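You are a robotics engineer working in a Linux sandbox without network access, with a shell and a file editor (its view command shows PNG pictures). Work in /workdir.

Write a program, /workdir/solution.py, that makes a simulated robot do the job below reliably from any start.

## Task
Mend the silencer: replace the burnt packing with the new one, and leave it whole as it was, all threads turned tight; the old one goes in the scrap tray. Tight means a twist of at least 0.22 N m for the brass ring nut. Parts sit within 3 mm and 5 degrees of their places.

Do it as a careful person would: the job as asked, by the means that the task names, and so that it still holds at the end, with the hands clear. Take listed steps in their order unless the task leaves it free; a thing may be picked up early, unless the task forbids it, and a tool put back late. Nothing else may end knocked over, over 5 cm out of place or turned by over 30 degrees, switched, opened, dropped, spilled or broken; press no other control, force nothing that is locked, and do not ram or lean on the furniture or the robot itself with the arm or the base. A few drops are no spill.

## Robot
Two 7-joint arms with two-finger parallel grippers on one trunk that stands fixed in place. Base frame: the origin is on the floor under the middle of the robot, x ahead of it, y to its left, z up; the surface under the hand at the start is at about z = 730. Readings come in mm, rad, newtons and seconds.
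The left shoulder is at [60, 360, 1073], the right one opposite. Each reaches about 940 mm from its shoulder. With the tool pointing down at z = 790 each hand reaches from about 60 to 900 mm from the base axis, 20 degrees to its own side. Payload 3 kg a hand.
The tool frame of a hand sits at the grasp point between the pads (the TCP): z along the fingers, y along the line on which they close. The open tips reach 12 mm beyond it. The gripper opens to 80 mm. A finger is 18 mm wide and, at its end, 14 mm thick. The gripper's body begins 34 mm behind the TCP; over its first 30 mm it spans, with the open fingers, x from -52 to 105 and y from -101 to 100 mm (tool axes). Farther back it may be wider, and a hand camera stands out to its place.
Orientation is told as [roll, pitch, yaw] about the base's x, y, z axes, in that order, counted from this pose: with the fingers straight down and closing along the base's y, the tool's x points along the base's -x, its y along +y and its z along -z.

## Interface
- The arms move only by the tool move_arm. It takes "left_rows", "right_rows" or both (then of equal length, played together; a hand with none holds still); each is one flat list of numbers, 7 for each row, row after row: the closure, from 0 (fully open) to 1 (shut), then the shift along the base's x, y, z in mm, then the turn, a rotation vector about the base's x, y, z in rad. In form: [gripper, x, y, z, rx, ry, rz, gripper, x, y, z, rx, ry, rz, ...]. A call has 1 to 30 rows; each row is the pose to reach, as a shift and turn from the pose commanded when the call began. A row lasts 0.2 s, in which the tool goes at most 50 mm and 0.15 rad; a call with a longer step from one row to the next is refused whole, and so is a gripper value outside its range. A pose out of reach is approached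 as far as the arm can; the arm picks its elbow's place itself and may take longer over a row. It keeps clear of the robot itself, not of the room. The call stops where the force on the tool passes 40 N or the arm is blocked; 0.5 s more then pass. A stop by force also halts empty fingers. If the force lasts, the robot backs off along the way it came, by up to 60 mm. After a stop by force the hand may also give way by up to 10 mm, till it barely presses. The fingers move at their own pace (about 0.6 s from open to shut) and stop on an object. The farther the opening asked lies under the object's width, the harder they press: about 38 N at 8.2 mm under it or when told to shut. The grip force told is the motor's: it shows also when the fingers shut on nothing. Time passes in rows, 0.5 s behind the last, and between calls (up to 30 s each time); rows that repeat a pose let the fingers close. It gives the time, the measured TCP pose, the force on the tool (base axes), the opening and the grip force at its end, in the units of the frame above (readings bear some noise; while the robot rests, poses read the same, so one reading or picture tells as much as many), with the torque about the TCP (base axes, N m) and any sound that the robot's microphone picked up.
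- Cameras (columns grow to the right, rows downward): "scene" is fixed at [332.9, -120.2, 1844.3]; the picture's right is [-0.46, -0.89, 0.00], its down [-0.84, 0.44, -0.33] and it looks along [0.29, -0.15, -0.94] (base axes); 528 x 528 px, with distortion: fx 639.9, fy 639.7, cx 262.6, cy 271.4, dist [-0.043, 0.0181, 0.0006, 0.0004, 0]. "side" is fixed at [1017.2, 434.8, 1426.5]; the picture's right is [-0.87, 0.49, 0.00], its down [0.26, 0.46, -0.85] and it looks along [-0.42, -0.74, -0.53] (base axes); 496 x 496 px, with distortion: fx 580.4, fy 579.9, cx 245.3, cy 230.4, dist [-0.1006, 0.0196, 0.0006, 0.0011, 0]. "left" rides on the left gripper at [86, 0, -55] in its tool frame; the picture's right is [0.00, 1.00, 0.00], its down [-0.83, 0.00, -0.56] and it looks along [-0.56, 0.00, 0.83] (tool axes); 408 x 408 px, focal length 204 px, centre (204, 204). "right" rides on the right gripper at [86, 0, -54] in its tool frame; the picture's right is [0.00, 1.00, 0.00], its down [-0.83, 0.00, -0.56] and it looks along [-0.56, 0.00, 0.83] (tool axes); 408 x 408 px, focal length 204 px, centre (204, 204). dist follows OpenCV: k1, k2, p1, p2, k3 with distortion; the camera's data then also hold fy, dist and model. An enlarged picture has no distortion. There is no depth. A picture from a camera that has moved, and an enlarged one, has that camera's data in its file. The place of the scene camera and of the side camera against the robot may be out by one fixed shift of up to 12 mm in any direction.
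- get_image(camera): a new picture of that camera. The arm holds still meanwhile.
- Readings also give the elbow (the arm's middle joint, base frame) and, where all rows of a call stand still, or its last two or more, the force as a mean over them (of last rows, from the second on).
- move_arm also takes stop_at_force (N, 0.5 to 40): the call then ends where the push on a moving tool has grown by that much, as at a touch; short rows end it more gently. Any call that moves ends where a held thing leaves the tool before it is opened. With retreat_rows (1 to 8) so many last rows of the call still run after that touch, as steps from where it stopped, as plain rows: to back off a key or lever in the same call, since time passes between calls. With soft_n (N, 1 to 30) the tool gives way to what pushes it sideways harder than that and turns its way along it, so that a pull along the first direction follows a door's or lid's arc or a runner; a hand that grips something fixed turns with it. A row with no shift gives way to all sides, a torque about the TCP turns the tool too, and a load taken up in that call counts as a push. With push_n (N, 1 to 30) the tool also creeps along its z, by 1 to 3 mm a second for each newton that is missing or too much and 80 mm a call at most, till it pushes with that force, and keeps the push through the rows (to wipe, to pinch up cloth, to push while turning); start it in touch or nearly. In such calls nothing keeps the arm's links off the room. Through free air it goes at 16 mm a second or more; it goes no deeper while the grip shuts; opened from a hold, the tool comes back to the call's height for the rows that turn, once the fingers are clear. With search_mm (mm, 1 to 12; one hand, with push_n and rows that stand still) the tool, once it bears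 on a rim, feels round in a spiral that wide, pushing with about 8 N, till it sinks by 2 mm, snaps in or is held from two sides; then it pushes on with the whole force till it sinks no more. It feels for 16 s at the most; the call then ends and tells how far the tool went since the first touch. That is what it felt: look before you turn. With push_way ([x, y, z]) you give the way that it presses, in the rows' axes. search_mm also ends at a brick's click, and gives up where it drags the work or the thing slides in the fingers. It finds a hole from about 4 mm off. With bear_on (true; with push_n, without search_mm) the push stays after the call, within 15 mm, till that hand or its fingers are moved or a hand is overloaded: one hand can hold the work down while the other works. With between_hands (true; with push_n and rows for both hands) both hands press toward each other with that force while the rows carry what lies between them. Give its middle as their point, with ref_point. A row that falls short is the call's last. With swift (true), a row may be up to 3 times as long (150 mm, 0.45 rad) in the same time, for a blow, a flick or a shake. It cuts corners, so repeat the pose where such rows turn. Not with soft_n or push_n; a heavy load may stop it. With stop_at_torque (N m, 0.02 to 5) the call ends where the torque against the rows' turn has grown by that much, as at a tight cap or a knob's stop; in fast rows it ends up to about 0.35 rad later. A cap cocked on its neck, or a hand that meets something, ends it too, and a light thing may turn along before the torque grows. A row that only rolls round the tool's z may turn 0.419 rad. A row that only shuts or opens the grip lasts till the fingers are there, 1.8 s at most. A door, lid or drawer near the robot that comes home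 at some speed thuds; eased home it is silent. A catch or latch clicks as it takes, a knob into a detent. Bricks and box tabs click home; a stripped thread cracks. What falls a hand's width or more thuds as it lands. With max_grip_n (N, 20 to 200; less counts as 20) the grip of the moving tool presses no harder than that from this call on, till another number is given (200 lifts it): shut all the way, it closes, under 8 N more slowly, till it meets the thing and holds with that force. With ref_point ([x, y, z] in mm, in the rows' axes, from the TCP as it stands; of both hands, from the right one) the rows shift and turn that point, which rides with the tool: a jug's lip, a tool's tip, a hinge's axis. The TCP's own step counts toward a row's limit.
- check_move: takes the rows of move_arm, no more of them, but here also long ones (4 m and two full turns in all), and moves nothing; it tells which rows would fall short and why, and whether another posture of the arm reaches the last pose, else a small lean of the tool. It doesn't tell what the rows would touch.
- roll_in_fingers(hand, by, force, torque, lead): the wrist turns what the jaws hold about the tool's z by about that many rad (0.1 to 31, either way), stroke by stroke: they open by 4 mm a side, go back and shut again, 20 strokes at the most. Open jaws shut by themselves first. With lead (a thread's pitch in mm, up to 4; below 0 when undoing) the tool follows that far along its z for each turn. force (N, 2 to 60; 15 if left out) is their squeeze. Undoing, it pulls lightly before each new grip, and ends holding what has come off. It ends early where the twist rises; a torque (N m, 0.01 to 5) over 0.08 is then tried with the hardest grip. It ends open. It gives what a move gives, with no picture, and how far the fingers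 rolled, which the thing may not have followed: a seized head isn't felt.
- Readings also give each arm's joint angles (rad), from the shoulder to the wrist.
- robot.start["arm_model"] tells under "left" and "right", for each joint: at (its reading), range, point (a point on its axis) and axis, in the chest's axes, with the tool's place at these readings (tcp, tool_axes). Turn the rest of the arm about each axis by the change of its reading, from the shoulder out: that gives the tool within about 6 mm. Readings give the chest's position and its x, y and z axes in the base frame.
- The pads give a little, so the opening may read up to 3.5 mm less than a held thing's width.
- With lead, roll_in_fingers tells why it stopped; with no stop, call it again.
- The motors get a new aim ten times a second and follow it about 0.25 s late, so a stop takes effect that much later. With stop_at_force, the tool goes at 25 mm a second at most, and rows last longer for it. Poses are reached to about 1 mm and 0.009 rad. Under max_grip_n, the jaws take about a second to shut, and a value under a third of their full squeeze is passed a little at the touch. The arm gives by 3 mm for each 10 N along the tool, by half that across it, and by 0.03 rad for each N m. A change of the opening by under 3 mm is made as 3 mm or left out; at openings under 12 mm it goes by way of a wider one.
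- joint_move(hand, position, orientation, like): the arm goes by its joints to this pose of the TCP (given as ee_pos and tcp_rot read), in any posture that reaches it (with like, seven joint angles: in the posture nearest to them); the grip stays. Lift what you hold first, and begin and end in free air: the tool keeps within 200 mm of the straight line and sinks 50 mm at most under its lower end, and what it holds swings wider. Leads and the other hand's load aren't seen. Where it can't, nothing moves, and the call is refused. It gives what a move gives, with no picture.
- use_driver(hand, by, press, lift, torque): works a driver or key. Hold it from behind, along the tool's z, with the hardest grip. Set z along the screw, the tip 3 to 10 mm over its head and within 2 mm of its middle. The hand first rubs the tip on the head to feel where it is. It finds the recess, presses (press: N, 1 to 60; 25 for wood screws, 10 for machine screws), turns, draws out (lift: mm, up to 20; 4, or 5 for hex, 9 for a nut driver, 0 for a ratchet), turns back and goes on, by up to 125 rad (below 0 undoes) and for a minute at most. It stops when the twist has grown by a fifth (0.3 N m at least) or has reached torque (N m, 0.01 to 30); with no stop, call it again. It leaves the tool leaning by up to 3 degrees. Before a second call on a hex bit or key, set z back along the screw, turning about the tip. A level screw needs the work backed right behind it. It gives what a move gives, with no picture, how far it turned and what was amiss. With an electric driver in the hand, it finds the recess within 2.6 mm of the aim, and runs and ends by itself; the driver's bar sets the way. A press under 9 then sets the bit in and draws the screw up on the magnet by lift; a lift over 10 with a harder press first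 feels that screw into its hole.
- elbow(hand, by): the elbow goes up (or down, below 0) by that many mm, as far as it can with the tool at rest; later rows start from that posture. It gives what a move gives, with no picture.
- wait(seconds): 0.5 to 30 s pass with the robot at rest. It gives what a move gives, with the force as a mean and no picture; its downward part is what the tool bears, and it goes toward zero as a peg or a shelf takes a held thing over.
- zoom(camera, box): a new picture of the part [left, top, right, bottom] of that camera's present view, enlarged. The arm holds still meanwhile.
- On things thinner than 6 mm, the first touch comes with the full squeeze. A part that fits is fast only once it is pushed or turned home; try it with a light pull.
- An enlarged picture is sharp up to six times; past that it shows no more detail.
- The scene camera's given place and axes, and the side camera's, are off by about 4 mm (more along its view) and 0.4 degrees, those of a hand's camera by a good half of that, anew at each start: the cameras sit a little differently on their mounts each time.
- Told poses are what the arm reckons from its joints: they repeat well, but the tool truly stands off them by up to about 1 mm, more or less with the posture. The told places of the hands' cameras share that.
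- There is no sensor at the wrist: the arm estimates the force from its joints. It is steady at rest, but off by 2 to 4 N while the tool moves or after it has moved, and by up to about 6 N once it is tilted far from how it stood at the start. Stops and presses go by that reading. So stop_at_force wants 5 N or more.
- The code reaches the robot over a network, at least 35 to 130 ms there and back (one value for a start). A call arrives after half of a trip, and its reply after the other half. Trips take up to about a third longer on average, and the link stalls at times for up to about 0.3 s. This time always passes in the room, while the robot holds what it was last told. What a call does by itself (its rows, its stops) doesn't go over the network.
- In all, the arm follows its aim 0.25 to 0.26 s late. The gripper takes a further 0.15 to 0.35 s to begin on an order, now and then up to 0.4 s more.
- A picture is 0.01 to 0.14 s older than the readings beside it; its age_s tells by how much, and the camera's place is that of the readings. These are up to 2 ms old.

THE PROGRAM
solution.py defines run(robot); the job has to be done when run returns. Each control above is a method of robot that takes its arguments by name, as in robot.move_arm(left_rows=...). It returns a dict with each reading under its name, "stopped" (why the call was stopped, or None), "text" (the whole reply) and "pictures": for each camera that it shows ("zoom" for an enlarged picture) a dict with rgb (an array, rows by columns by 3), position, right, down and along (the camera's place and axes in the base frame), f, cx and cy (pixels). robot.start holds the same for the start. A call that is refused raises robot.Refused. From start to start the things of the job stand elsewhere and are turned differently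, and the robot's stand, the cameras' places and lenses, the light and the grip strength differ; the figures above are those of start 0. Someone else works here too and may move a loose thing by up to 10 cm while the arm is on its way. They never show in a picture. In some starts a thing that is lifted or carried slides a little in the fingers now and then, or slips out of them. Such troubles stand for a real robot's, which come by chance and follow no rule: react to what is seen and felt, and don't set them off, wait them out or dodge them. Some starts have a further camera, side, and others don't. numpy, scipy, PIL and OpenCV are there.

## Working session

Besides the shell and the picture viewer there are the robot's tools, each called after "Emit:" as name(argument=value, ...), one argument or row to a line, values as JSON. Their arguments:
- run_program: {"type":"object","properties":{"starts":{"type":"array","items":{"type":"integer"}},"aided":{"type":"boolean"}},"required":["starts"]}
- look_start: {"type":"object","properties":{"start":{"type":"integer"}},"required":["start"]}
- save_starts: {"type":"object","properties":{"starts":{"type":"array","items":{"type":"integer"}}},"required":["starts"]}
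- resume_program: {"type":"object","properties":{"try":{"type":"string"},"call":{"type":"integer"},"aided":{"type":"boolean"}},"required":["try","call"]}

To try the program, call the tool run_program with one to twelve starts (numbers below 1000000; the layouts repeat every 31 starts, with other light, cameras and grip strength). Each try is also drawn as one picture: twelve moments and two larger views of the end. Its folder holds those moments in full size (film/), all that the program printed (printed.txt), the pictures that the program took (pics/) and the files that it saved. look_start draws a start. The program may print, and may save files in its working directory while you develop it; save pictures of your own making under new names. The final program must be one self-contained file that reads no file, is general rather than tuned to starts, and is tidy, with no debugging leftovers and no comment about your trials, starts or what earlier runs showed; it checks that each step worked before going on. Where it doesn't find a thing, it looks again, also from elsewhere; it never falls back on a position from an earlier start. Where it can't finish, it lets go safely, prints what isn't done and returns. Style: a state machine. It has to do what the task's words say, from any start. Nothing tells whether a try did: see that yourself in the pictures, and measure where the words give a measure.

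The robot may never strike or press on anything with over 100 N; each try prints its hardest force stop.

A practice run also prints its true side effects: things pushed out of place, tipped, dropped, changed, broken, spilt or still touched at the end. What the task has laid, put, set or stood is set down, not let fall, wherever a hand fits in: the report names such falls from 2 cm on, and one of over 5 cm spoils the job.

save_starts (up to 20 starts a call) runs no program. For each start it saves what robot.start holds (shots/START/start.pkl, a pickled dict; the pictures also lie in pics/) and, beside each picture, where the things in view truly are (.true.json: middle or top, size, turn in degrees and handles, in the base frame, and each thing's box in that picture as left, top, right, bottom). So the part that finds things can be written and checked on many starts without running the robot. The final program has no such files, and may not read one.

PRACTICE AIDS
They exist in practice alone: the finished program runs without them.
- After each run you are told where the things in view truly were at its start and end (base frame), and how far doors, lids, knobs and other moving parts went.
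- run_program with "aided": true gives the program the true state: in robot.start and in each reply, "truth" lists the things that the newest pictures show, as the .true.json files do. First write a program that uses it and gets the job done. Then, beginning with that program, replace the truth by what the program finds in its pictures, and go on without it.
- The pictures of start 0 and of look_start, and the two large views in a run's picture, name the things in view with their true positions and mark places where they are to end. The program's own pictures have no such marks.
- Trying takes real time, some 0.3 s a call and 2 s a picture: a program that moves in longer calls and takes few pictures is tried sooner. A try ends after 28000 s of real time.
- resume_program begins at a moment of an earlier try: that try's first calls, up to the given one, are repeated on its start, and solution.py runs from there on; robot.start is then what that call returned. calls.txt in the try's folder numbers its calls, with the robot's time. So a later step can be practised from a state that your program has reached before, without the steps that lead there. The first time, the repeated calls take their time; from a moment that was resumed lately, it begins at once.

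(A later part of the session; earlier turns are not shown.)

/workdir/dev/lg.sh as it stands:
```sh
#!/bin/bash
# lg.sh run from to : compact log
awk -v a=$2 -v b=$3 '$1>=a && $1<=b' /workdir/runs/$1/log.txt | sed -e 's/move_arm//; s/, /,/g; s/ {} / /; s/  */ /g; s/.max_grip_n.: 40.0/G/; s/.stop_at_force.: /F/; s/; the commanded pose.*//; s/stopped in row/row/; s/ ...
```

View /workdir/runs/017_start9/film.png

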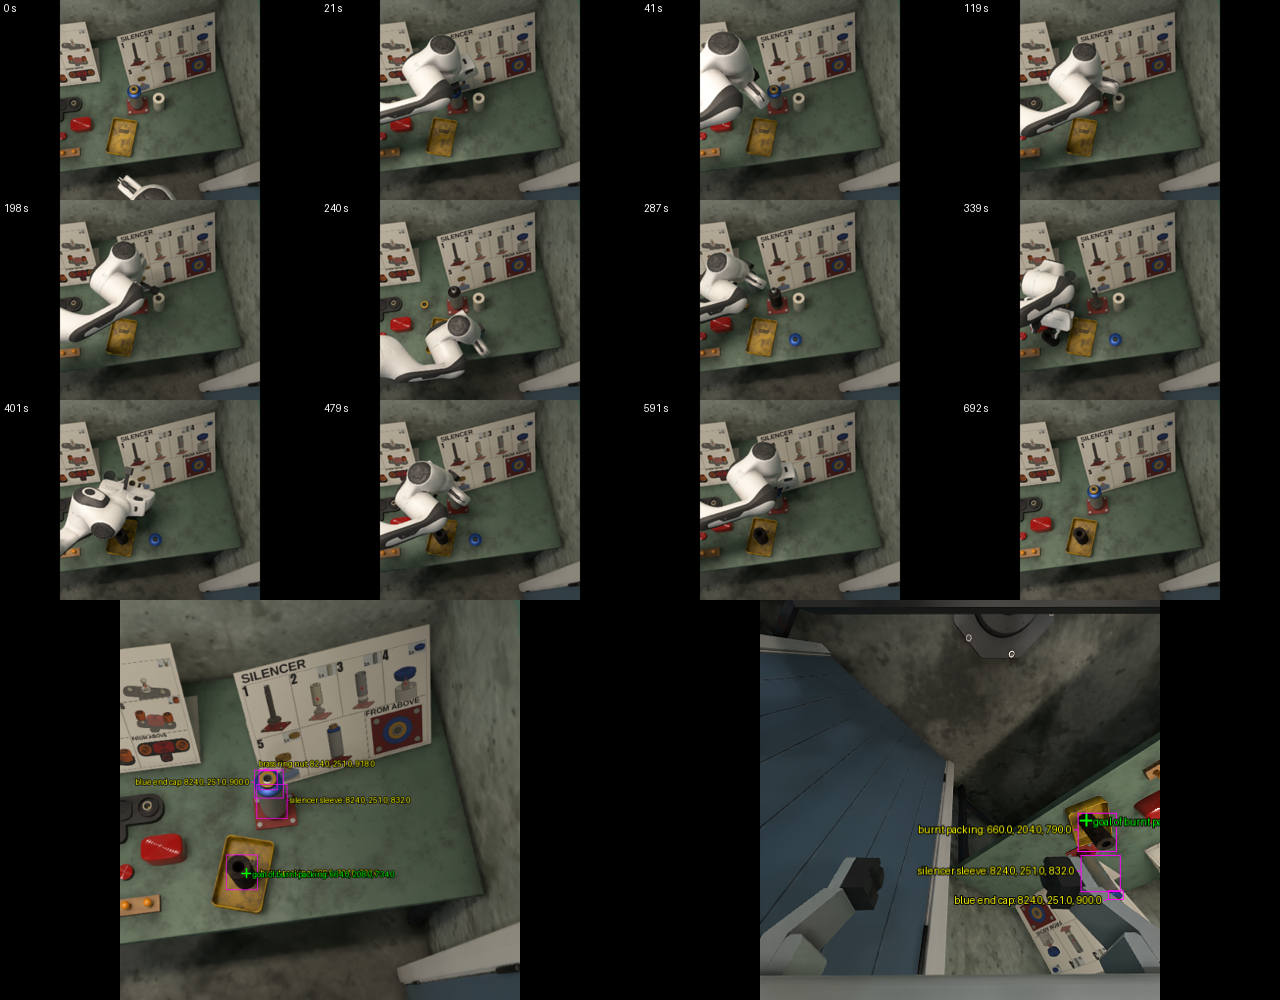

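```bash
cd /workdir; dev/lg.sh 017_start9 0 400 170 | head -330
```

```text
0 0s == survey None None
1 3s 10 [329.6,200.6,1179.5] [0.002,0.0,0.0] F [1.0,0.5,0.9] w 80.0 q7 0.26 el [-126.0,343.0,1341.0] 
2 5s 9 [330.3,-200.1,1179.7] [0.0,0.0,0.0] F [0.4,0.8,-0.9] w 80.0 q7 0.468 el [-95.0,-421.0,1354.0] 
5 6s 3 [330.3,-200.0,1179.7] [0.0,0.0,0.0] F [0.2,1.0,-0.9] w 80.0 q7 0.468 el [-95.0,-421.0,1354.0] 
6 9s 12 [674.1,272.8,1079.9] [0.0,0.002,-0.141] F [-0.5,1.3,-0.2] w 80.0 q7 0.042 el [208.0,354.0,1364.0] 
8 9s fit ring nut sup 0.90 n 226 [822.0,248.9,728.5] lean 0.0 ERR [-2.0,-2.1,-1.5] 0 tint 0.94
8 9s == calibrate None None
9 14s 17 [822.6,248.1,999.7] [0.0,-0.003,1.754] F [0.6,0.9,0.4] w 80.0 q7 1.908 el [347.0,319.0,1223.0] 
11 21s 30 [822.4,248.6,969.0] [0.003,0.002,-2.049] F [0.0,1.6,1.4] w 80.0 q7 -1.719 el [357.0,368.0,1208.0] 
12 22s 2 [822.3,248.7,969.1] [0.004,0.002,-2.046] F [-0.1,1.7,1.4] w 80.0 q7 -1.716 el [357.0,368.0,1208.0] 
14 25s 12 [772.5,256.4,1034.5] [0.0,0.002,-0.845] F [-0.5,-1.0,1.1] w 80.0 q7 -0.569 el [308.0,366.0,1286.0] 
16 27s 8 [822.2,249.4,964.3] [0.003,-0.005,-0.141] F [-0.9,0.9,0.6] w 80.0 q7 0.093 el [352.0,342.0,1217.0] 
17 27s fit ring nut sup 0.89 n 1080 [823.3,251.3,729.0] lean 0.0 ERR [-0.7,0.3,-1.0] 0 tint 0.99 mount [-0.093,1.539,-0.372,-0.002,-0.002,-0.005]
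18 29s 1 {G} [822.2,249.5,964.5] [0.003,-0.005,-0.143] F [-0.9,0.9,0.7] w 0.0 q7 0.093 el [352.0,342.0,1217.0] 
19 31s 4 [823.5,251.7,948.8] [0.003,-0.005,-0.143] F [-0.2,0.8,1.7] w 0.0 q7 0.089 el [355.0,343.0,1212.0] 
20 34s 19 {F6.0} [823.1,251.3,938.5] [0.002,-0.003,-0.143] F [0.2,1.0,2.0] w 0.0 q7 0.091 el [356.0,343.0,1210.0] row 14: TOUCH
21 36s 7 [823.2,251.4,978.2] [0.003,-0.005,-0.143] F [0.7,1.3,-0.2] w 0.0 q7 0.084 el [352.0,341.0,1219.0] 
22 37s 1 {G} [823.2,251.5,978.2] [0.003,-0.005,-0.143] F [0.7,1.3,-0.2] w 79.7 q7 0.084 el [352.0,341.0,1219.0] 
22 37s fit ring nut sup 0.90 n 998 [823.3,251.3,730.5] lean 0.0 ERR [-0.7,0.3,0.5] 0 tint 0.99 mount [-0.128,1.611,-1.913,-0.002,-0.002,-0.004]
22 37s == map_bench None None
22 37s == decide None None
22 37s == search new packing None
23 41s 7 [724.3,265.4,1080.2] [0.003,-0.005,-0.141] F [-0.1,1.3,2.5] w 79.7 q7 0.073 el [255.0,356.0,1335.0] 
24 41s fit new packing sup 1.00 n 363 [880.6,171.0,786.9] lean 0.8 ERR [0.6,1.0,0.9] 0 tint 1.00
25 46s 7 [753.3,199.0,918.7] [0.002,-0.004,-0.231] F [0.7,0.4,2.6] w 79.7 q7 0.115 el [320.0,336.0,1269.0] 
27 46s fit new packing sup 0.94 n 331 [878.4,170.7,787.7] lean 0.5 ERR [-1.6,0.7,1.7] 0 tint 0.98
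27 46s fit new packing sup 0.91 n 329 [878.6,170.6,787.4] lean 0.0 ERR [-1.4,0.6,1.4] 0 tint 0.98
28 46s == decide new packing None
28 46s == unscrew ring nut bench
29 53s 22 [823.5,251.9,959.1] [-0.002,0.0,-2.728] F [-0.8,1.5,0.3] w 79.7 q7 -2.382 el [360.0,374.0,1200.0] 
30 54s 1 {G} [823.5,251.8,959.1] [-0.002,0.0,-2.728] F [-0.7,1.5,0.3] w 57.7 q7 -2.382 el [360.0,374.0,1200.0] 
31 56s 10 {F10.0} [823.5,251.3,924.5] [-0.002,0.0,-2.728] F [1.2,1.4,2.3] w 57.7 q7 -2.372 el [364.0,376.0,1190.0] 
32 57s 3 [823.6,251.2,924.5] [-0.002,0.0,-2.728] F [1.2,1.5,2.3] w 57.7 q7 -2.372 el [364.0,376.0,1190.0] 
33 119s roll_in_fingers 0 {'hand': 'left','by': -12.566370614359172,'force': 30,'lead': -1.5} [823.4,251.1,927.3] [0.002,-0.005,0.403] F [0.0,2.0,-1.4] w 53.6 q7 0.548 el
34 125s 27 [823.5,251.2,930.7] [-0.002,0.002,-2.73] F [1.4,0.7,1.4] w 53.6 q7 -2.421 el [361.0,363.0,1200.0] 
35 126s 3 [823.6,251.2,927.0] [-0.002,0.003,-2.728] F [1.3,0.5,2.7] w 53.6 q7 -2.419 el [362.0,363.0,1198.0] 
36 181s roll_in_fingers 0 {'hand': 'left','by': -12.566370614359172,'force': 30,'lead': -1.5} [823.1,251.1,929.9] [0.005,-0.002,0.421] F [0.0,1.8,1.9] w 53.6 q7 0.55 el [
37 187s 27 [823.8,250.9,933.3] [-0.002,0.002,-2.726] F [-2.5,1.1,2.5] w 53.6 q7 -2.431 el [360.0,359.0,1201.0] 
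38 188s 3 [823.6,250.8,929.4] [-0.002,0.002,-2.726] F [-2.0,-0.1,2.1] w 53.6 q7 -2.429 el [361.0,359.0,1200.0] 
39 198s roll_in_fingers 0 {'hand': 'left','by': -12.566370614359172,'force': 30,'lead': -1.5} [823.3,251.1,934.8] [-0.003,0.0,1.81] F [0.3,1.2,0.0] w 34.7 q7 1.857 el [34
39 198s == lift ring nut bench
40 200s 7 {F25.0} [822.9,251.2,959.9] [-0.003,0.0,1.81] F [0.5,0.9,-1.2] w 34.7 q7 1.861 el [346.0,293.0,1215.0] 
41 200s fit ring nut sup 0.91 n 110 [822.9,250.7,955.2] lean 0.7 ERR [-0.1,-0.3,1.2] 0 tint 1.00
41 200s == carry ring nut bench
43 206s 25 [732.1,373.7,798.4] [0.002,0.012,0.178] F [-0.4,-0.2,1.0] w 34.7 q7 0.134 el [336.0,360.0,1247.0] 
43 206s == align ring nut bench
44 206s fit ring nut sup 0.90 n 112 [731.1,373.4,793.2] lean 0.3 ERR [-0.9,-0.6,0.2] 1 tint 1.00
45 208s 3 [732.8,374.7,798.8] [-0.007,0.008,0.176] F [-0.6,-0.1,0.3] w 34.7 q7 0.127 el [336.0,361.0,1247.0] 
45 208s == set_down ring nut bench
46 214s 26 {F7.0} [733.3,374.5,742.5] [-0.005,0.003,0.176] F [0.0,1.2,4.6] w 34.7 q7 0.126 el [355.0,361.0,1213.0] 
46 214s == release ring nut bench
47 215s 1 {G} [733.3,374.5,742.5] [-0.005,0.003,0.176] F [-0.8,1.5,1.4] w 57.7 q7 0.126 el [355.0,361.0,1213.0] 
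48 217s 8 [733.1,374.5,790.0] [-0.005,0.003,0.176] F [0.5,0.4,0.4] w 57.7 q7 0.127 el [339.0,361.0,1242.0] 
49 217s fit ring nut sup 0.84 n 167 [732.6,374.4,737.7] lean 0.9 ERR [-0.4,0.4,0.7] 0 tint 1.00
49 217s fit ring nut sup 0.79 n 165 [732.3,374.4,738.1] lean 0.0 ERR [-0.7,0.4,1.1] 0 tint 1.00
49 217s == decide ring nut bench
49 217s == reach end cap bench
52 222s 1 {G} [733.2,374.3,790.1] [-0.007,0.009,0.182] F [0.4,0.3,0.8] w 79.7 q7 0.131 el [339.0,361.0,1242.0] 
53 225s 10 [822.9,251.8,957.0] [-0.004,-0.201,-0.138] F [0.1,1.6,1.5] w 79.7 q7 0.019 el [326.0,327.0,1259.0] 
53 225s == grasp end cap bench
54 226s 1 {G} [822.8,251.8,956.8] [-0.004,-0.201,-0.138] F [0.2,1.6,1.5] w 79.7 q7 0.019 el [326.0,327.0,1259.0] 
55 227s 3 [822.8,251.8,956.8] [-0.004,-0.201,-0.138] F [0.2,1.6,1.5] w 79.7 q7 0.019 el [326.0,327.0,1259.0] 
56 230s 12 {F7.0} [823.0,251.5,912.1] [-0.004,-0.201,-0.138] F [-1.4,0.9,2.1] w 79.7 q7 0.021 el [337.0,326.0,1243.0] 
57 232s 1 {G} [823.0,251.5,912.1] [-0.004,-0.201,-0.138] F [-1.4,0.9,2.1] w 55.8 q7 0.021 el [337.0,326.0,1243.0] 
57 232s == lift end cap bench
58 235s 14 {F25.0} [822.9,251.9,969.5] [-0.004,-0.201,-0.138] F [-1.0,0.5,-1.0] w 55.8 q7 0.019 el [324.0,328.0,1263.0] 
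59 235s fit end cap sup 0.80 n 173 [822.8,251.5,958.0] lean 0.3 ERR [-0.2,-0.5,0.0] 0 tint 0.85
59 235s == carry end cap bench
61 240s 17 [744.5,86.5,808.4] [-0.011,-0.194,-0.298] F [0.3,1.0,0.8] w 55.8 q7 0.148 el [334.0,264.0,1222.0] 
61 240s == align end cap bench
62 240s fit end cap sup 0.83 n 173 [744.2,86.2,796.7] lean 0.1 ERR [-0.8,0.2,0.7] 1 tint 0.85
63 241s 3 [744.5,86.5,808.5] [-0.011,-0.194,-0.298] F [0.3,1.1,0.8] w 55.8 q7 0.148 el [334.0,264.0,1222.0] 
63 241s == set_down end cap bench
64 247s 26 {F7.0} [744.4,86.0,753.2] [-0.007,-0.197,-0.298] F [-0.5,-0.1,4.2] w 55.8 q7 0.155 el [348.0,257.0,1187.0] 
64 247s == release end cap bench
65 248s 1 {G} [744.4,86.0,750.5] [-0.007,-0.197,-0.298] F [0.5,-0.5,1.0] w 79.0 q7 0.155 el [349.0,257.0,1185.0] 
65 248s !! SLID blue end cap [2.0,0.0,12.0] [1.0,0.0,9.0] at [745. 86. 741.] tilt 0 release
66 250s 8 [743.8,85.9,800.4] [-0.007,-0.197,-0.298] F [-0.6,1.4,-0.3] w 79.0 q7 0.152 el [336.0,262.0,1217.0] 
67 250s fit end cap sup 0.95 n 187 [744.3,85.9,741.6] lean 0.2 ERR [-0.7,-0.1,0.6] 0 tint 1.00
67 250s fit end cap sup 0.54 n 246 [744.3,85.9,744.6] lean 179.8 ERR [-0.7,-0.1,3.6] 0 tint 0.95
67 250s fit end cap sup 0.94 n 187 [744.2,85.9,741.6] lean 0.0 ERR [-0.8,-0.1,0.6] 0 tint 1.00
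67 250s == decide end cap bench
67 250s == reach sleeve bench
70 255s 1 {G} [743.8,85.9,800.4] [-0.007,-0.197,-0.298] F [-0.6,1.4,-0.4] w 79.0 q7 0.152 el [336.0,262.0,1217.0] 
71 258s 11 [822.8,251.2,942.8] [-0.004,-0.349,-0.141] F [0.2,1.2,0.9] w 79.0 q7 0.019 el [318.0,329.0,1271.0] 
71 258s == grasp sleeve bench
72 259s 1 {G} [822.8,251.3,942.8] [-0.002,-0.347,-0.142] F [0.1,1.2,0.8] w 79.0 q7 0.019 el [318.0,329.0,1271.0] 
73 260s 3 [822.8,251.3,942.8] [-0.002,-0.349,-0.142] F [0.1,1.2,0.8] w 79.0 q7 0.019 el [318.0,329.0,1271.0] 
74 263s 12 {F7.0} [823.1,251.2,895.9] [-0.002,-0.349,-0.142] F [0.7,1.5,2.2] w 79.0 q7 0.021 el [332.0,327.0,1251.0] 
75 264s 1 {G} [823.0,251.2,896.0] [-0.002,-0.349,-0.143] F [0.8,1.4,1.9] w 57.0 q7 0.023 el [332.0,327.0,1251.0] 
75 264s == lift sleeve bench
76 271s 30 {F25.0} [823.0,251.2,1045.6] [-0.002,-0.349,-0.142] F [0.4,1.5,-1.7] w 57.0 q7 0.016 el [293.0,332.0,1300.0] 
77 273s 8 {F25.0} [823.1,251.2,1075.3] [-0.002,-0.349,-0.142] F [-0.4,1.8,-1.5] w 57.0 q7 0.014 el [289.0,332.0,1305.0] 
78 273s fit sleeve sup 0.92 n 357 [823.7,251.2,1011.2] lean 0.3 ERR [-0.3,0.2,0.2] 0 tint 0.77
78 273s == carry sleeve bench
80 278s 16 [826.9,398.2,915.0] [-0.009,-0.351,0.082] F [-0.6,-0.8,-1.0] w 57.0 q7 0.021 el [326.0,370.0,1262.0] 
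80 278s == align sleeve bench
81 278s fit sleeve sup 0.96 n 359 [827.5,397.8,851.2] lean 0.1 ERR [-0.5,-0.2,0.2] 0 tint 0.98
82 279s 3 [826.9,398.2,915.0] [-0.009,-0.351,0.082] F [-0.6,-0.8,-1.0] w 57.0 q7 0.021 el [326.0,370.0,1262.0] 
82 279s == set_down sleeve bench
83 285s 26 {F7.0} [827.7,398.2,859.5] [-0.007,-0.354,0.082] F [0.1,0.5,4.8] w 57.0 q7 0.019 el [343.0,371.0,1235.0] 
83 285s == release sleeve bench
84 287s 1 {G} [827.7,398.3,859.4] [-0.007,-0.352,0.082] F [-0.5,1.1,1.5] w 79.0 q7 0.019 el [343.0,371.0,1235.0] 
85 289s 8 [827.2,398.2,907.0] [-0.007,-0.352,0.082] F [-0.7,2.6,0.6] w 79.0 q7 0.021 el [329.0,370.0,1258.0] 
86 289s fit sleeve sup 0.92 n 411 [828.1,397.8,795.1] lean 0.2 ERR [-0.9,-0.2,0.1] 0 tint 1.00
86 289s fit sleeve sup 0.91 n 411 [828.1,397.7,795.2] lean 0.0 ERR [-0.9,-0.3,0.2] 0 tint 1.00
86 289s == decide sleeve bench
86 289s == reach burnt packing tray
89 293s 1 {G} [827.2,398.2,906.9] [-0.007,-0.352,0.082] F [-0.6,2.5,0.6] w 79.0 q7 0.021 el [329.0,370.0,1258.0] 
90 298s 25 [823.1,251.2,933.6] [0.005,0.949,-2.752] F [-0.5,1.9,2.5] w 79.0 q7 -1.183 el [308.0,274.0,1267.0] 
90 298s == grasp burnt packing tray
91 299s 1 {G} [823.1,251.1,933.5] [0.005,0.949,-2.752] F [-0.5,1.9,2.4] w 71.9 q7 -1.183 el [308.0,274.0,1267.0] 
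92 300s 3 [823.1,251.1,933.6] [0.005,0.949,-2.752] F [-0.5,1.9,2.5] w 71.9 q7 -1.183 el [308.0,274.0,1267.0] 
93 304s 14 {F7.0} [823.0,251.0,876.3] [0.005,0.949,-2.752] F [-1.6,2.9,3.0] w 71.9 q7 -1.005 el [326.0,262.0,1235.0] 
94 305s 1 {G} [823.0,251.0,876.3] [0.005,0.949,-2.752] F [-1.7,2.8,3.0] w 49.6 q7 -1.005 el [326.0,262.0,1235.0] 
94 305s == lift burnt packing tray
95 312s 30 {F25.0} [823.1,251.9,1023.4] [0.005,0.949,-2.751] F [-0.9,3.3,-0.5] w 49.6 q7 -1.466 el [279.0,295.0,1306.0] 
96 314s 7 {F25.0} [823.2,251.1,1048.3] [0.005,0.949,-2.752] F [-1.2,3.0,0.2] w 49.6 q7 -1.543 el [271.0,299.0,1315.0] 
97 314s fit burnt packing sup 0.91 n 190 [823.0,251.3,1004.7] lean 0.7 ERR [-1.0,0.3,1.7] 0 tint 1.00
97 314s == carry burnt packing tray
99 319s 20 [659.8,203.3,885.1] [-0.004,0.965,-1.566] F [-0.6,1.7,0.9] w 49.6 q7 -0.787 el [286.0,203.0,1249.0] 
99 319s == align burnt packing tray
100 319s fit burnt packing sup 0.85 n 194 [659.3,203.8,842.0] lean 0.4 ERR [-0.7,-0.2,2.0] 1 tint 0.94
101 319s == carry burnt packing bench
103 326s 23 [576.4,302.7,885.2] [0.005,0.974,0.412] F [-0.6,0.4,2.3] w 49.6 q7 0.162 el [334.0,315.0,1245.0] 
103 326s == align burnt packing bench
104 326s fit burnt packing sup 0.75 n 194 [575.0,302.2,841.7] lean 0.6 ERR [-0.0,0.2,1.7] 1 tint 0.85
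105 327s 3 [577.0,301.9,885.3] [0.011,0.965,0.415] F [-1.3,1.4,2.5] w 49.6 q7 0.164 el [333.0,314.0,1247.0] 
105 327s == set_down burnt packing bench
106 332s 26 {F7.0} [577.2,301.9,831.7] [0.011,0.965,0.415] F [-0.4,2.0,4.6] w 49.6 q7 0.141 el [348.0,313.0,1220.0] row 24: TOUCH
106 332s == release burnt packing bench
107 334s 1 {G} [577.2,301.9,831.7] [0.011,0.965,0.415] F [-0.5,1.9,4.6] w 71.6 q7 0.141 el [348.0,313.0,1220.0] 
108 336s 8 [576.9,302.0,881.7] [0.011,0.965,0.415] F [0.1,3.0,2.4] w 71.6 q7 0.168 el [334.0,316.0,1246.0] 
109 336s fit burnt packing sup 0.86 n 225 [575.3,301.1,788.0] lean 0.3 ERR [-0.7,0.1,2.0] 0 tint 0.96
109 336s fit burnt packing sup 0.85 n 225 [575.5,301.2,788.0] lean 0.0 ERR [-0.5,0.2,2.0] 0 tint 0.96
109 336s == decide burnt packing bench
109 336s == reach burnt packing tray
112 340s 1 {G} [576.9,302.0,881.6] [0.011,0.965,0.415] F [0.1,3.0,2.4] w 79.7 q7 0.168 el [334.0,316.0,1246.0] 
113 343s 12 [574.8,300.7,889.5] [-0.002,-0.003,-0.115] F [-1.2,0.5,0.1] w 79.7 q7 -0.112 el [200.0,315.0,1365.0] 
114 343s fit burnt packing sup 0.88 n 347 [575.0,301.3,787.4] lean 0.3 ERR [-1.0,0.3,1.4] 0 tint 0.95
114 343s fit burnt packing sup 0.82 n 349 [575.0,301.2,787.2] lean 0.0 ERR [-1.0,0.2,1.2] 0 tint 0.95
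114 343s == grasp burnt packing tray
115 344s 1 {G} [574.8,300.7,889.5] [-0.002,-0.002,-0.115] F [-1.2,0.5,0.1] w 71.6 q7 -0.112 el [200.0,315.0,1365.0] 
116 346s 3 [574.8,300.7,889.5] [-0.002,-0.002,-0.115] F [-1.2,0.5,0.0] w 71.6 q7 -0.112 el [200.0,315.0,1365.0] 
117 349s 14 {F7.0} [574.5,301.3,831.4] [-0.002,-0.002,-0.113] F [-0.1,0.7,1.2] w 71.6 q7 -0.204 el [236.0,295.0,1341.0] 
118 351s 1 {G} [574.5,301.2,831.6] [0.0,-0.002,-0.113] F [-0.1,0.6,1.2] w 49.3 q7 -0.202 el [235.0,295.0,1341.0] 
118 351s == lift burnt packing tray
119 354s 13 {F25.0} [574.7,301.1,885.6] [0.0,-0.003,-0.113] F [-0.7,-0.1,0.2] w 49.3 q7 -0.124 el [202.0,312.0,1363.0] 
120 354s fit burnt packing sup 0.91 n 273 [575.4,300.9,840.7] lean 0.3 ERR [-1.6,-0.1,0.7] 0 tint 0.92
120 354s == carry burnt packing tray
122 357s 9 [658.8,203.9,886.2] [-0.002,0.005,-0.262] F [0.7,1.6,0.2] w 49.3 q7 -0.147 el [255.0,269.0,1318.0] 
122 357s == align burnt packing tray
123 357s fit burnt packing sup 0.86 n 273 [659.0,203.7,841.4] lean 0.2 ERR [-1.0,0.7,0.4] 1 tint 0.89
125 359s 3 [658.8,204.0,886.2] [-0.002,0.005,-0.262] F [0.7,1.6,0.2] w 49.3 q7 -0.147 el [255.0,269.0,1318.0] 
126 360s 3 [660.9,204.2,885.9] [-0.002,-0.002,-0.262] F [1.1,1.3,1.2] w 49.3 q7 -0.148 el [256.0,269.0,1318.0] 
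127 362s 3 [659.5,204.2,886.7] [-0.002,-0.002,-0.262] F [2.0,0.9,0.0] w 49.3 q7 -0.147 el [255.0,269.0,1319.0] 
127 362s == set_down burnt packing tray
128 367s 24 {F7.0} [659.0,204.6,835.7] [0.0,-0.002,-0.262] F [0.8,0.9,2.0] w 49.3 q7 -0.188 el [274.0,256.0,1296.0] row 23: TOUCH
128 367s == release burnt packing tray
129 368s 1 {G} [659.0,204.6,835.7] [0.0,-0.003,-0.262] F [0.8,0.8,2.0] w 72.5 q7 -0.188 el [274.0,256.0,1296.0] 
130 370s 8 [658.7,204.3,886.0] [0.0,-0.003,-0.262] F [-0.7,-0.4,0.4] w 72.5 q7 -0.155 el [254.0,266.0,1319.0] 
131 370s fit burnt packing sup 0.87 n 345 [659.4,203.8,791.3] lean 0.3 ERR [-0.6,-0.2,1.3] 0 tint 0.97
131 370s fit burnt packing sup 0.81 n 345 [659.3,203.8,791.1] lean 0.0 ERR [-0.7,-0.2,1.1] 0 tint 0.97
131 370s == decide burnt packing tray
131 370s == reach new packing tube
134 372s 1 {G} [658.7,204.3,886.0] [0.0,-0.003,-0.262] F [-0.8,-0.4,0.5] w 80.0 q7 -0.157 el [254.0,266.0,1319.0] 
135 377s 20 [877.7,170.6,888.0] [0.0,0.946,-2.318] F [-1.6,2.5,1.5] w 80.0 q7 -1.429 el [343.0,210.0,1137.0] 
136 377s fit new packing sup 0.96 n 225 [880.2,170.6,788.5] lean 0.2 ERR [0.2,0.6,2.5] 0 tint 0.98
136 377s fit new packing sup 0.97 n 225 [880.1,170.5,788.5] lean 0.0 ERR [0.1,0.5,2.5] 0 tint 0.98
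136 377s == grasp new packing tube
137 378s 1 {G} [877.6,170.6,888.1] [0.002,0.946,-2.316] F [-1.6,2.6,1.6] w 71.9 q7 -1.429 el [343.0,210.0,1137.0] 
138 379s 3 [878.9,170.3,887.9] [0.002,0.946,-2.316] F [-2.0,2.3,1.7] w 71.9 q7 -1.435 el [344.0,210.0,1135.0] 
139 381s 3 [879.9,171.1,887.9] [0.002,0.946,-2.324] F [-1.6,2.1,1.3] w 71.9 q7 -1.438 el [344.0,211.0,1135.0] 
140 384s 14 {F7.0} [880.5,170.8,832.9] [0.002,0.946,-2.324] F [0.1,2.0,3.6] w 71.9 q7 -1.396 el [351.0,214.0,1096.0] 
141 386s 1 {G} [880.5,170.7,832.9] [0.002,0.946,-2.327] F [0.2,2.0,3.5] w 49.6 q7 -1.396 el [351.0,214.0,1096.0] 
141 386s == lift new packing tube
142 389s 13 {F25.0} [880.4,171.3,886.1] [0.002,0.946,-2.325] F [-1.0,2.6,-0.2] w 49.6 q7 -1.435 el [345.0,212.0,1134.0] 
143 389s fit new packing sup 0.91 n 186 [879.1,170.4,841.9] lean 1.2 ERR [-0.9,-0.6,2.9] 0 tint 0.95
143 389s == carry new packing tube
145 393s 14 [824.3,251.3,1047.5] [0.003,0.97,-2.763] F [0.4,1.3,0.6] w 49.6 q7 -1.593 el [267.0,265.0,1307.0] 
145 393s == align new packing tube
146 393s fit new packing sup 0.91 n 184 [823.5,251.1,1003.0] lean 0.3 ERR [-1.5,0.1,2.0] 1 tint 0.95
147 394s 3 [824.5,251.3,1048.0] [0.0,0.976,-2.772] F [0.2,1.1,0.5] w 49.6 q7 -1.583 el [267.0,265.0,1307.0] 
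147 394s == set_down new packing tube
148 401s 30 {F7.0} [824.0,251.8,972.9] [0.0,0.972,-2.772] F [-1.9,1.6,2.7] w 49.6 q7 -1.349 el [290.0,240.0,1272.0] 
149 407s 30 {F7.0} [823.8,251.9,898.3] [0.0,0.975,-2.771] F [-1.7,1.5,2.9] w 49.6 q7 -1.075 el [310.0,210.0,1221.0] 
150 410s 12 {F7.0} [823.9,251.8,878.1] [-0.002,0.975,-2.771] F [-0.2,1.7,3.7] w 49.6 q7 -1.005 el [315.0,204.0,1205.0] row 11: TOUCH
151 412s 5 {F10.0} [823.9,251.8,878.1] [-0.002,0.975,-2.771] F [0.7,1.2,3.4] w 49.6 q7 -1.007 el [315.0,204.0,1205.0] row 5: TOUCH
152 429s 1 {'push_n': 8.0,'search_mm': 4.0,'push_way': [0,0,-1]} [823.5,251.4,878.0] [0.0,0.984,-2.779] F [15.7,-2.6,12.1] w 49.6 q7 -0.944 el [314.0,200.0,1202.0] ['the 
153 430s 4 {F14.0} [823.5,251.5,877.8] [0.002,0.988,-2.775] F [17.6,-2.4,18.9] w 49.6 q7 -0.935 el [314.0,200.0,1201.0] 
153 430s == release new packing tube
154 432s 1 {G} [823.6,251.4,877.8] [0.002,0.988,-2.775] F [0.7,3.0,3.6] w 71.6 q7 -0.939 el [314.0,200.0,1201.0] 
155 434s 8 [819.2,254.9,918.4] [-0.009,0.977,-2.784] F [-0.8,2.0,1.1] w 71.6 q7 -1.105 el [303.0,217.0,1238.0] 
156 434s fit new packing sup 0.91 n 151 [823.6,252.0,833.2] lean 0.9 ERR [0.6,1.0,2.2] 0 tint 0.95
156 434s fit new packing sup 0.89 n 151 [823.1,251.5,833.2] lean 0.0 ERR [0.1,0.5,2.2] 0 tint 0.89
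156 434s == decide new packing tube
156 434s == reach sleeve tube
159 437s 1 {G} [819.1,254.8,918.3] [-0.009,0.975,-2.784] F [-0.9,2.0,1.1] w 79.7 q7 -1.105 el [303.0,217.0,1238.0] 
160 442s 25 [823.9,401.2,900.3] [-0.002,-0.355,0.047] F [0.7,1.5,0.8] w 79.7 q7 -0.105 el [330.0,356.0,1257.0] 
161 442s fit sleeve sup 0.93 n 405 [828.2,397.5,795.3] lean 0.2 ERR [-0.8,-0.5,0.3] 0 tint 1.00
161 442s fit sleeve sup 0.93 n 405 [828.2,397.4,795.4] lean 0.0 ERR [-0.8,-0.6,0.4] 0 tint 1.00
161 442s == grasp sleeve tube
162 444s 1 {G} [823.9,401.2,900.4] [-0.002,-0.356,0.045] F [0.6,1.5,0.9] w 79.7 q7 -0.105 el [330.0,356.0,1257.0] 
163 445s 3 [823.8,401.0,895.8] [-0.002,-0.355,0.047] F [1.3,1.6,0.6] w 79.7 q7 -0.106 el [331.0,356.0,1255.0] 
164 446s 3 [828.0,396.9,900.4] [-0.002,-0.354,0.045] F [0.3,2.5,-0.9] w 79.7 q7 -0.096 el [332.0,355.0,1254.0] 
165 449s 12 {F7.0} [828.4,397.4,853.7] [-0.002,-0.356,0.045] F [-0.6,1.0,0.4] w 79.7 q7 -0.103 el [346.0,356.0,1230.0] 
166 450s 1 {G} [828.5,397.8,853.8] [-0.002,-0.356,0.052] F [-0.2,1.5,0.0] w 57.0 q7 -0.096 el [346.0,355.0,1230.0] 
166 450s == lift sleeve tube
167 454s 14 {F25.0} [827.9,397.3,908.5] [-0.002,-0.354,0.052] F [1.5,1.2,-2.3] w 57.0 q7 -0.084 el [329.0,354.0,1258.0] 
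168 454s fit sleeve sup 0.96 n 358 [827.8,397.0,850.2] lean 0.3 ERR [-0.2,0.0,0.2] 0 tint 0.98
168 454s == carry sleeve tube
170 458s 16 [823.6,251.6,1069.8] [-0.005,-0.358,-0.108] F [0.4,2.5,-0.9] w 57.0 q7 0.003 el [287.0,318.0,1304.0] 
170 458s == align sleeve tube
171 458s fit sleeve sup 0.93 n 355 [823.6,251.4,1011.4] lean 0.0 ERR [-0.4,0.4,0.4] 0 tint 0.83
172 460s 3 [823.7,251.6,1069.9] [-0.005,-0.358,-0.108] F [0.5,2.5,-0.9] w 57.0 q7 0.003 el [287.0,318.0,1304.0] 
172 460s == set_down sleeve tube
173 466s 30 {F7.0} [823.7,251.4,995.2] [-0.005,-0.358,-0.108] F [0.3,1.0,0.6] w 57.0 q7 -0.019 el [301.0,311.0,1287.0] 
174 473s 30 {F7.0} [823.5,252.1,920.0] [-0.005,-0.358,-0.108] F [-0.8,-1.4,3.5] w 57.0 q7 -0.03 el [322.0,308.0,1261.0] 
175 476s 12 {F7.0} [823.0,251.3,894.6] [-0.005,-0.358,-0.108] F [-0.7,0.0,2.0] w 57.0 q7 -0.031 el [329.0,306.0,1250.0] 
175 476s == release sleeve tube
176 477s 1 {G} [823.0,251.2,894.7] [-0.005,-0.36,-0.108] F [-1.3,-0.2,2.7] w 79.0 q7 -0.031 el [329.0,306.0,1250.0] 
176 477s !! SLID silencer sleeve [21.0,-0.0,55.0] [21.0,0.0,59.0] at [824. 251. 832.] tilt 0 release
177 479s 8 [822.9,251.5,944.5] [-0.005,-0.358,-0.108] F [-0.2,1.9,-1.0] w 79.0 q7 -0.024 el [314.0,309.0,1272.0] 
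178 479s fit sleeve sup 0.85 n 369 [823.6,251.0,832.4] lean 0.2 ERR [-0.4,0.0,0.4] 0 tint 0.82
178 479s fit sleeve sup 0.86 n 371 [823.6,250.9,832.5] lean 0.0 ERR [-0.4,-0.1,0.5] 0 tint 0.81
178 479s == decide sleeve tube
178 479s == reach end cap tube
181 482s 1 {G} [822.9,251.5,944.4] [-0.005,-0.358,-0.108] F [-0.1,1.9,-1.0] w 79.0 q7 -0.024 el [314.0,309.0,1272.0] 
182 486s 16 [744.1,85.7,797.5] [-0.003,-0.199,-1.426] F [0.1,-0.1,1.8] w 79.0 q7 -1.098 el [354.0,296.0,1200.0] 
183 486s fit end cap sup 0.96 n 187 [744.6,86.2,741.5] lean 0.2 ERR [-0.4,0.2,0.5] 0 tint 1.00
183 486s fit end cap sup 0.58 n 246 [744.6,86.2,744.5] lean 179.8 ERR [-0.4,0.2,3.5] 0 tint 0.95
183 486s fit end cap sup 0.94 n 187 [744.6,86.1,741.5] lean 0.0 ERR [-0.4,0.1,0.5] 0 tint 1.00
183 486s == grasp end cap tube
184 487s 1 {G} [744.1,85.6,797.7] [-0.003,-0.199,-1.426] F [0.0,-0.1,1.8] w 79.0 q7 -1.098 el [354.0,296.0,1200.0] 
185 488s 3 [745.1,86.3,797.6] [-0.003,-0.199,-1.426] F [-0.5,-0.3,1.7] w 79.0 q7 -1.098 el [354.0,296.0,1200.0] 
186 491s 13 {F7.0} [745.2,86.1,745.2] [-0.003,-0.199,-1.426] F [0.8,0.5,2.1] w 79.0 q7 -1.107 el [365.0,291.0,1166.0] 
187 493s 1 {G} [745.1,86.0,745.3] [-0.003,-0.199,-1.426] F [1.1,0.5,2.2] w 56.4 q7 -1.105 el [365.0,291.0,1166.0] 
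187 493s == lift end cap tube
188 496s 13 {F25.0} [744.3,86.4,800.3] [-0.003,-0.199,-1.426] F [0.2,0.6,-1.1] w 56.4 q7 -1.094 el [353.0,297.0,1202.0] 
189 496s fit end cap sup 0.88 n 158 [743.8,86.3,796.3] lean 0.1 ERR [-1.2,0.3,0.3] 0 tint 0.85
189 496s == carry end cap tube
191 502s 20 [823.4,251.8,961.4] [-0.007,-0.203,-0.105] F [0.0,-0.1,-0.1] w 56.4 q7 0.005 el [323.0,314.0,1261.0] 
191 502s == align end cap tube
192 502s fit end cap sup 0.80 n 159 [822.9,251.4,957.5] lean 0.4 ERR [-1.1,-0.6,0.5] 0 tint 0.83
193 503s 3 [823.4,251.8,961.5] [-0.007,-0.203,-0.105] F [0.0,-0.1,-0.1] w 56.4 q7 0.005 el [323.0,314.0,1261.0] 
193 503s == set_down end cap tube
194 508s 23 {F7.0} [823.8,251.3,911.1] [-0.007,-0.203,-0.105] F [0.4,2.1,-0.1] w 56.1 q7 -0.01 el [335.0,309.0,1242.0] 
194 508s == release end cap tube
195 509s 1 {G} [823.8,251.3,911.2] [-0.007,-0.203,-0.105] F [0.6,2.2,0.7] w 79.0 q7 -0.01 el [335.0,309.0,1242.0] 
195 509s !! SLID blue end cap [1.0,-0.0,4.0] [2.0,-0.0,11.0] at [824. 251. 900.] tilt 0 release
196 511s 8 [824.2,251.7,961.3] [-0.007,-0.203,-0.105] F [0.6,1.3,-0.4] w 79.0 q7 -0.005 el [324.0,311.0,1259.0] 
197 511s fit end cap sup 0.89 n 135 [823.0,250.9,900.4] lean 0.3 ERR [-1.0,-0.1,0.4] 0 tint 1.00
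197 511s fit end cap sup 0.62 n 204 [823.1,250.9,903.4] lean 179.7 ERR [-0.9,-0.1,3.4] 0 tint 0.98
197 511s fit end cap sup 0.90 n 136 [823.0,250.9,900.4] lean 0.0 ERR [-1.0,-0.1,0.4] 0 tint 1.00
197 511s == decide end cap tube
197 511s == reach ring nut tube
200 514s 1 {G} [824.2,251.7,961.1] [-0.007,-0.203,-0.105] F [0.5,1.3,-0.4] w 79.0 q7 -0.005 el [324.0,311.0,1259.0] 
201 517s 11 [732.2,374.9,789.9] [-0.001,-0.203,0.546] F [-0.2,0.1,0.1] w 79.0 q7 0.497 el [331.0,317.0,1251.0] 
202 517s fit ring nut sup 0.87 n 157 [732.6,374.2,737.7] lean 0.9 ERR [-0.4,0.2,0.7] 0 tint 1.00
202 517s fit ring nut sup 0.84 n 157 [732.3,374.0,738.0] lean 0.0 ERR [-0.7,-0.0,1.0] 0 tint 1.00
202 517s == grasp ring nut tube
203 518s 1 {G} [732.1,374.9,790.0] [-0.001,-0.203,0.546] F [-0.2,0.2,0.1] w 58.0 q7 0.497 el [331.0,318.0,1251.0] 
204 519s 3 [732.8,373.9,790.0] [-0.001,-0.203,0.546] F [-0.6,0.7,-0.1] w 58.0 q7 0.499 el [331.0,317.0,1251.0] 
205 522s 11 {F7.0} [732.7,373.9,744.9] [-0.001,-0.203,0.546] F [-0.6,1.1,1.4] w 58.0 q7 0.497 el [347.0,317.0,1222.0] 
206 524s 1 {G} [732.7,373.9,745.0] [-0.001,-0.203,0.546] F [-0.5,1.1,1.4] w 35.0 q7 0.497 el [347.0,317.0,1222.0] 
206 524s == lift ring nut tube
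207 527s 13 {F25.0} [732.5,373.8,799.4] [-0.001,-0.203,0.546] F [0.6,1.6,-1.6] w 35.0 q7 0.501 el [327.0,317.0,1257.0] 
208 527s fit ring nut sup 0.88 n 125 [732.0,373.5,792.2] lean 0.3 ERR [-1.0,-0.5,1.2] 0 tint 1.00
208 527s == carry ring nut tube
210 532s 17 [824.0,251.4,960.8] [-0.009,-0.202,-0.101] F [-0.2,2.2,0.9] w 35.0 q7 0.005 el [324.0,314.0,1260.0] 
210 532s == align ring nut tube
211 532s fit ring nut sup 0.90 n 125 [823.3,251.4,953.2] lean 0.3 ERR [-1.7,0.4,0.2] 0 tint 1.00
212 533s 3 [823.9,251.5,960.5] [-0.005,-0.199,-0.099] F [0.7,2.3,1.0] w 35.0 q7 0.01 el [324.0,313.0,1259.0] 
212 533s == set_down ring nut tube
213 536s 15 {F7.0} [823.2,251.2,932.0] [-0.003,-0.199,-0.101] F [0.1,0.9,2.4] w 35.0 q7 0.01 el [330.0,312.0,1250.0] row 13: TOUCH
213 536s == release ring nut tube
214 538s 1 {G} [824.1,251.6,932.2] [-0.003,-0.199,-0.101] F [0.9,0.7,2.4] w 58.0 q7 0.009 el [331.0,312.0,1250.0] 
215 540s 8 [823.9,251.0,982.8] [-0.003,-0.199,-0.101] F [0.3,0.1,-1.1] w 58.0 q7 0.014 el [320.0,314.0,1265.0] 
216 540s fit ring nut sup 0.80 n 159 [822.9,251.2,924.8] lean 0.6 ERR [-1.1,0.2,0.8] 0 tint 1.00
216 540s fit ring nut sup 0.81 n 159 [822.7,251.2,925.0] lean 0.0 ERR [-1.3,0.2,1.0] 0 tint 1.00
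216 540s == decide ring nut tube
216 540s == tighten ring nut tube
217 543s 10 [823.7,250.8,963.1] [0.0,-0.006,0.873] F [1.4,0.8,2.6] w 58.0 q7 0.944 el [347.0,298.0,1215.0] 
218 543s 1 {G} [823.6,250.9,963.3] [-0.002,-0.006,0.873] F [1.3,0.8,2.6] w 58.0 q7 0.944 el [347.0,298.0,1216.0] 
219 546s 10 {F10.0} [823.8,250.7,928.4] [-0.002,-0.006,0.873] F [1.2,-0.5,2.1] w 58.0 q7 0.941 el [351.0,297.0,1207.0] 
220 547s 3 [823.8,250.7,928.4] [0.0,-0.006,0.873] F [1.2,-0.5,2.2] w 58.0 q7 0.941 el [351.0,297.0,1207.0] 
221 591s roll_in_fingers 0 {'hand': 'left','by': 12.566370614359172,'force': 30,'lead': 1.5,'torque': 0.38} [823.8,251.2,926.2] [0.005,-0.009,-2.269] F [0.2,1.5,0.1] w 54
222 597s 27 [823.5,251.3,932.3] [-0.002,0.003,0.871] F [-1.6,0.3,-0.5] w 54.6 q7 0.946 el [351.0,301.0,1208.0] 
223 598s 3 [823.4,251.2,928.0] [-0.002,0.003,0.871] F [-1.4,-0.3,0.8] w 54.6 q7 0.946 el [352.0,301.0,1207.0] 
224 642s roll_in_fingers 0 {'hand': 'left','by': 12.566370614359172,'force': 30,'lead': 1.5,'torque': 0.38} [823.9,251.0,925.5] [-0.012,-0.004,-2.269] F [0.6,0.8,1.9] w 5
225 648s 27 [822.7,251.1,932.0] [-0.002,0.0,0.873] F [0.6,2.0,1.3] w 54.2 q7 0.951 el [351.0,301.0,1209.0] 
226 649s 3 [822.8,251.4,928.3] [-0.002,0.0,0.871] F [0.0,2.2,2.0] w 54.2 q7 0.951 el [351.0,301.0,1208.0] 
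227 664s roll_in_fingers 0 {'hand': 'left','by': 12.566370614359172,'force': 30,'lead': 1.5,'torque': 0.38} [823.1,250.0,927.9] [0.0,-0.003,1.274] F [1.7,1.3,1.5] w 54.6 
228 666s 6 [823.5,251.0,931.8] [0.002,-0.004,0.873] F [0.2,-0.4,-0.3] w 54.6 q7 0.958 el [352.0,302.0,1208.0] 
229 667s 3 [823.6,251.0,927.9] [0.002,-0.004,0.874] F [-0.1,-0.4,1.0] w 54.6 q7 0.958 el [352.0,302.0,1207.0] 
230 681s roll_in_fingers 0 {'hand': 'left','by': 12.566370614359172,'force': 30,'lead': 1.5,'torque': 0.38} [823.4,250.6,927.8] [0.0,-0.003,0.702] F [-0.9,0.3,1.5] w 53.6
231 682s 1 {G} [823.4,250.6,927.8] [0.0,-0.003,0.702] F [-1.0,0.3,1.5] w 79.4 q7 0.798 el [352.0,304.0,1208.0] 
232 684s 7 [823.3,250.7,973.0] [0.0,-0.003,0.702] F [1.0,2.1,-0.8] w 79.4 q7 0.801 el [347.0,306.0,1219.0] 
233 684s fit ring nut sup 0.78 n 138 [823.2,251.1,918.6] lean 0.8 ERR [-0.8,0.1,0.6] 0 tint 0.90
233 684s fit ring nut sup 0.76 n 143 [823.0,251.0,918.9] lean 0.0 ERR [-1.0,-0.0,0.9] 0 tint 0.90
233 684s == decide ring nut tube
233 684s == inspect ring nut tube
234 687s 10 [659.2,204.3,981.0] [-0.002,-0.002,-0.255] F [0.4,1.7,0.0] w 79.4 q7 0.003 el [228.0,318.0,1350.0] 
235 687s fit burnt packing sup 0.80 n 361 [659.7,204.3,792.1] lean 0.4 ERR [-0.3,0.3,2.1] 0 tint 0.88
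235 687s fit burnt packing sup 0.76 n 361 [659.8,204.2,791.8] lean 0.0 ERR [-0.2,0.2,1.8] 0 tint 0.87
236 687s == finish ring nut tube
237 692s 14 [329.7,200.5,1179.8] [0.002,0.002,0.002] F [-1.6,-0.1,0.0] w 79.4 q7 0.442 el [-100.0,411.0,1353.0] 
```

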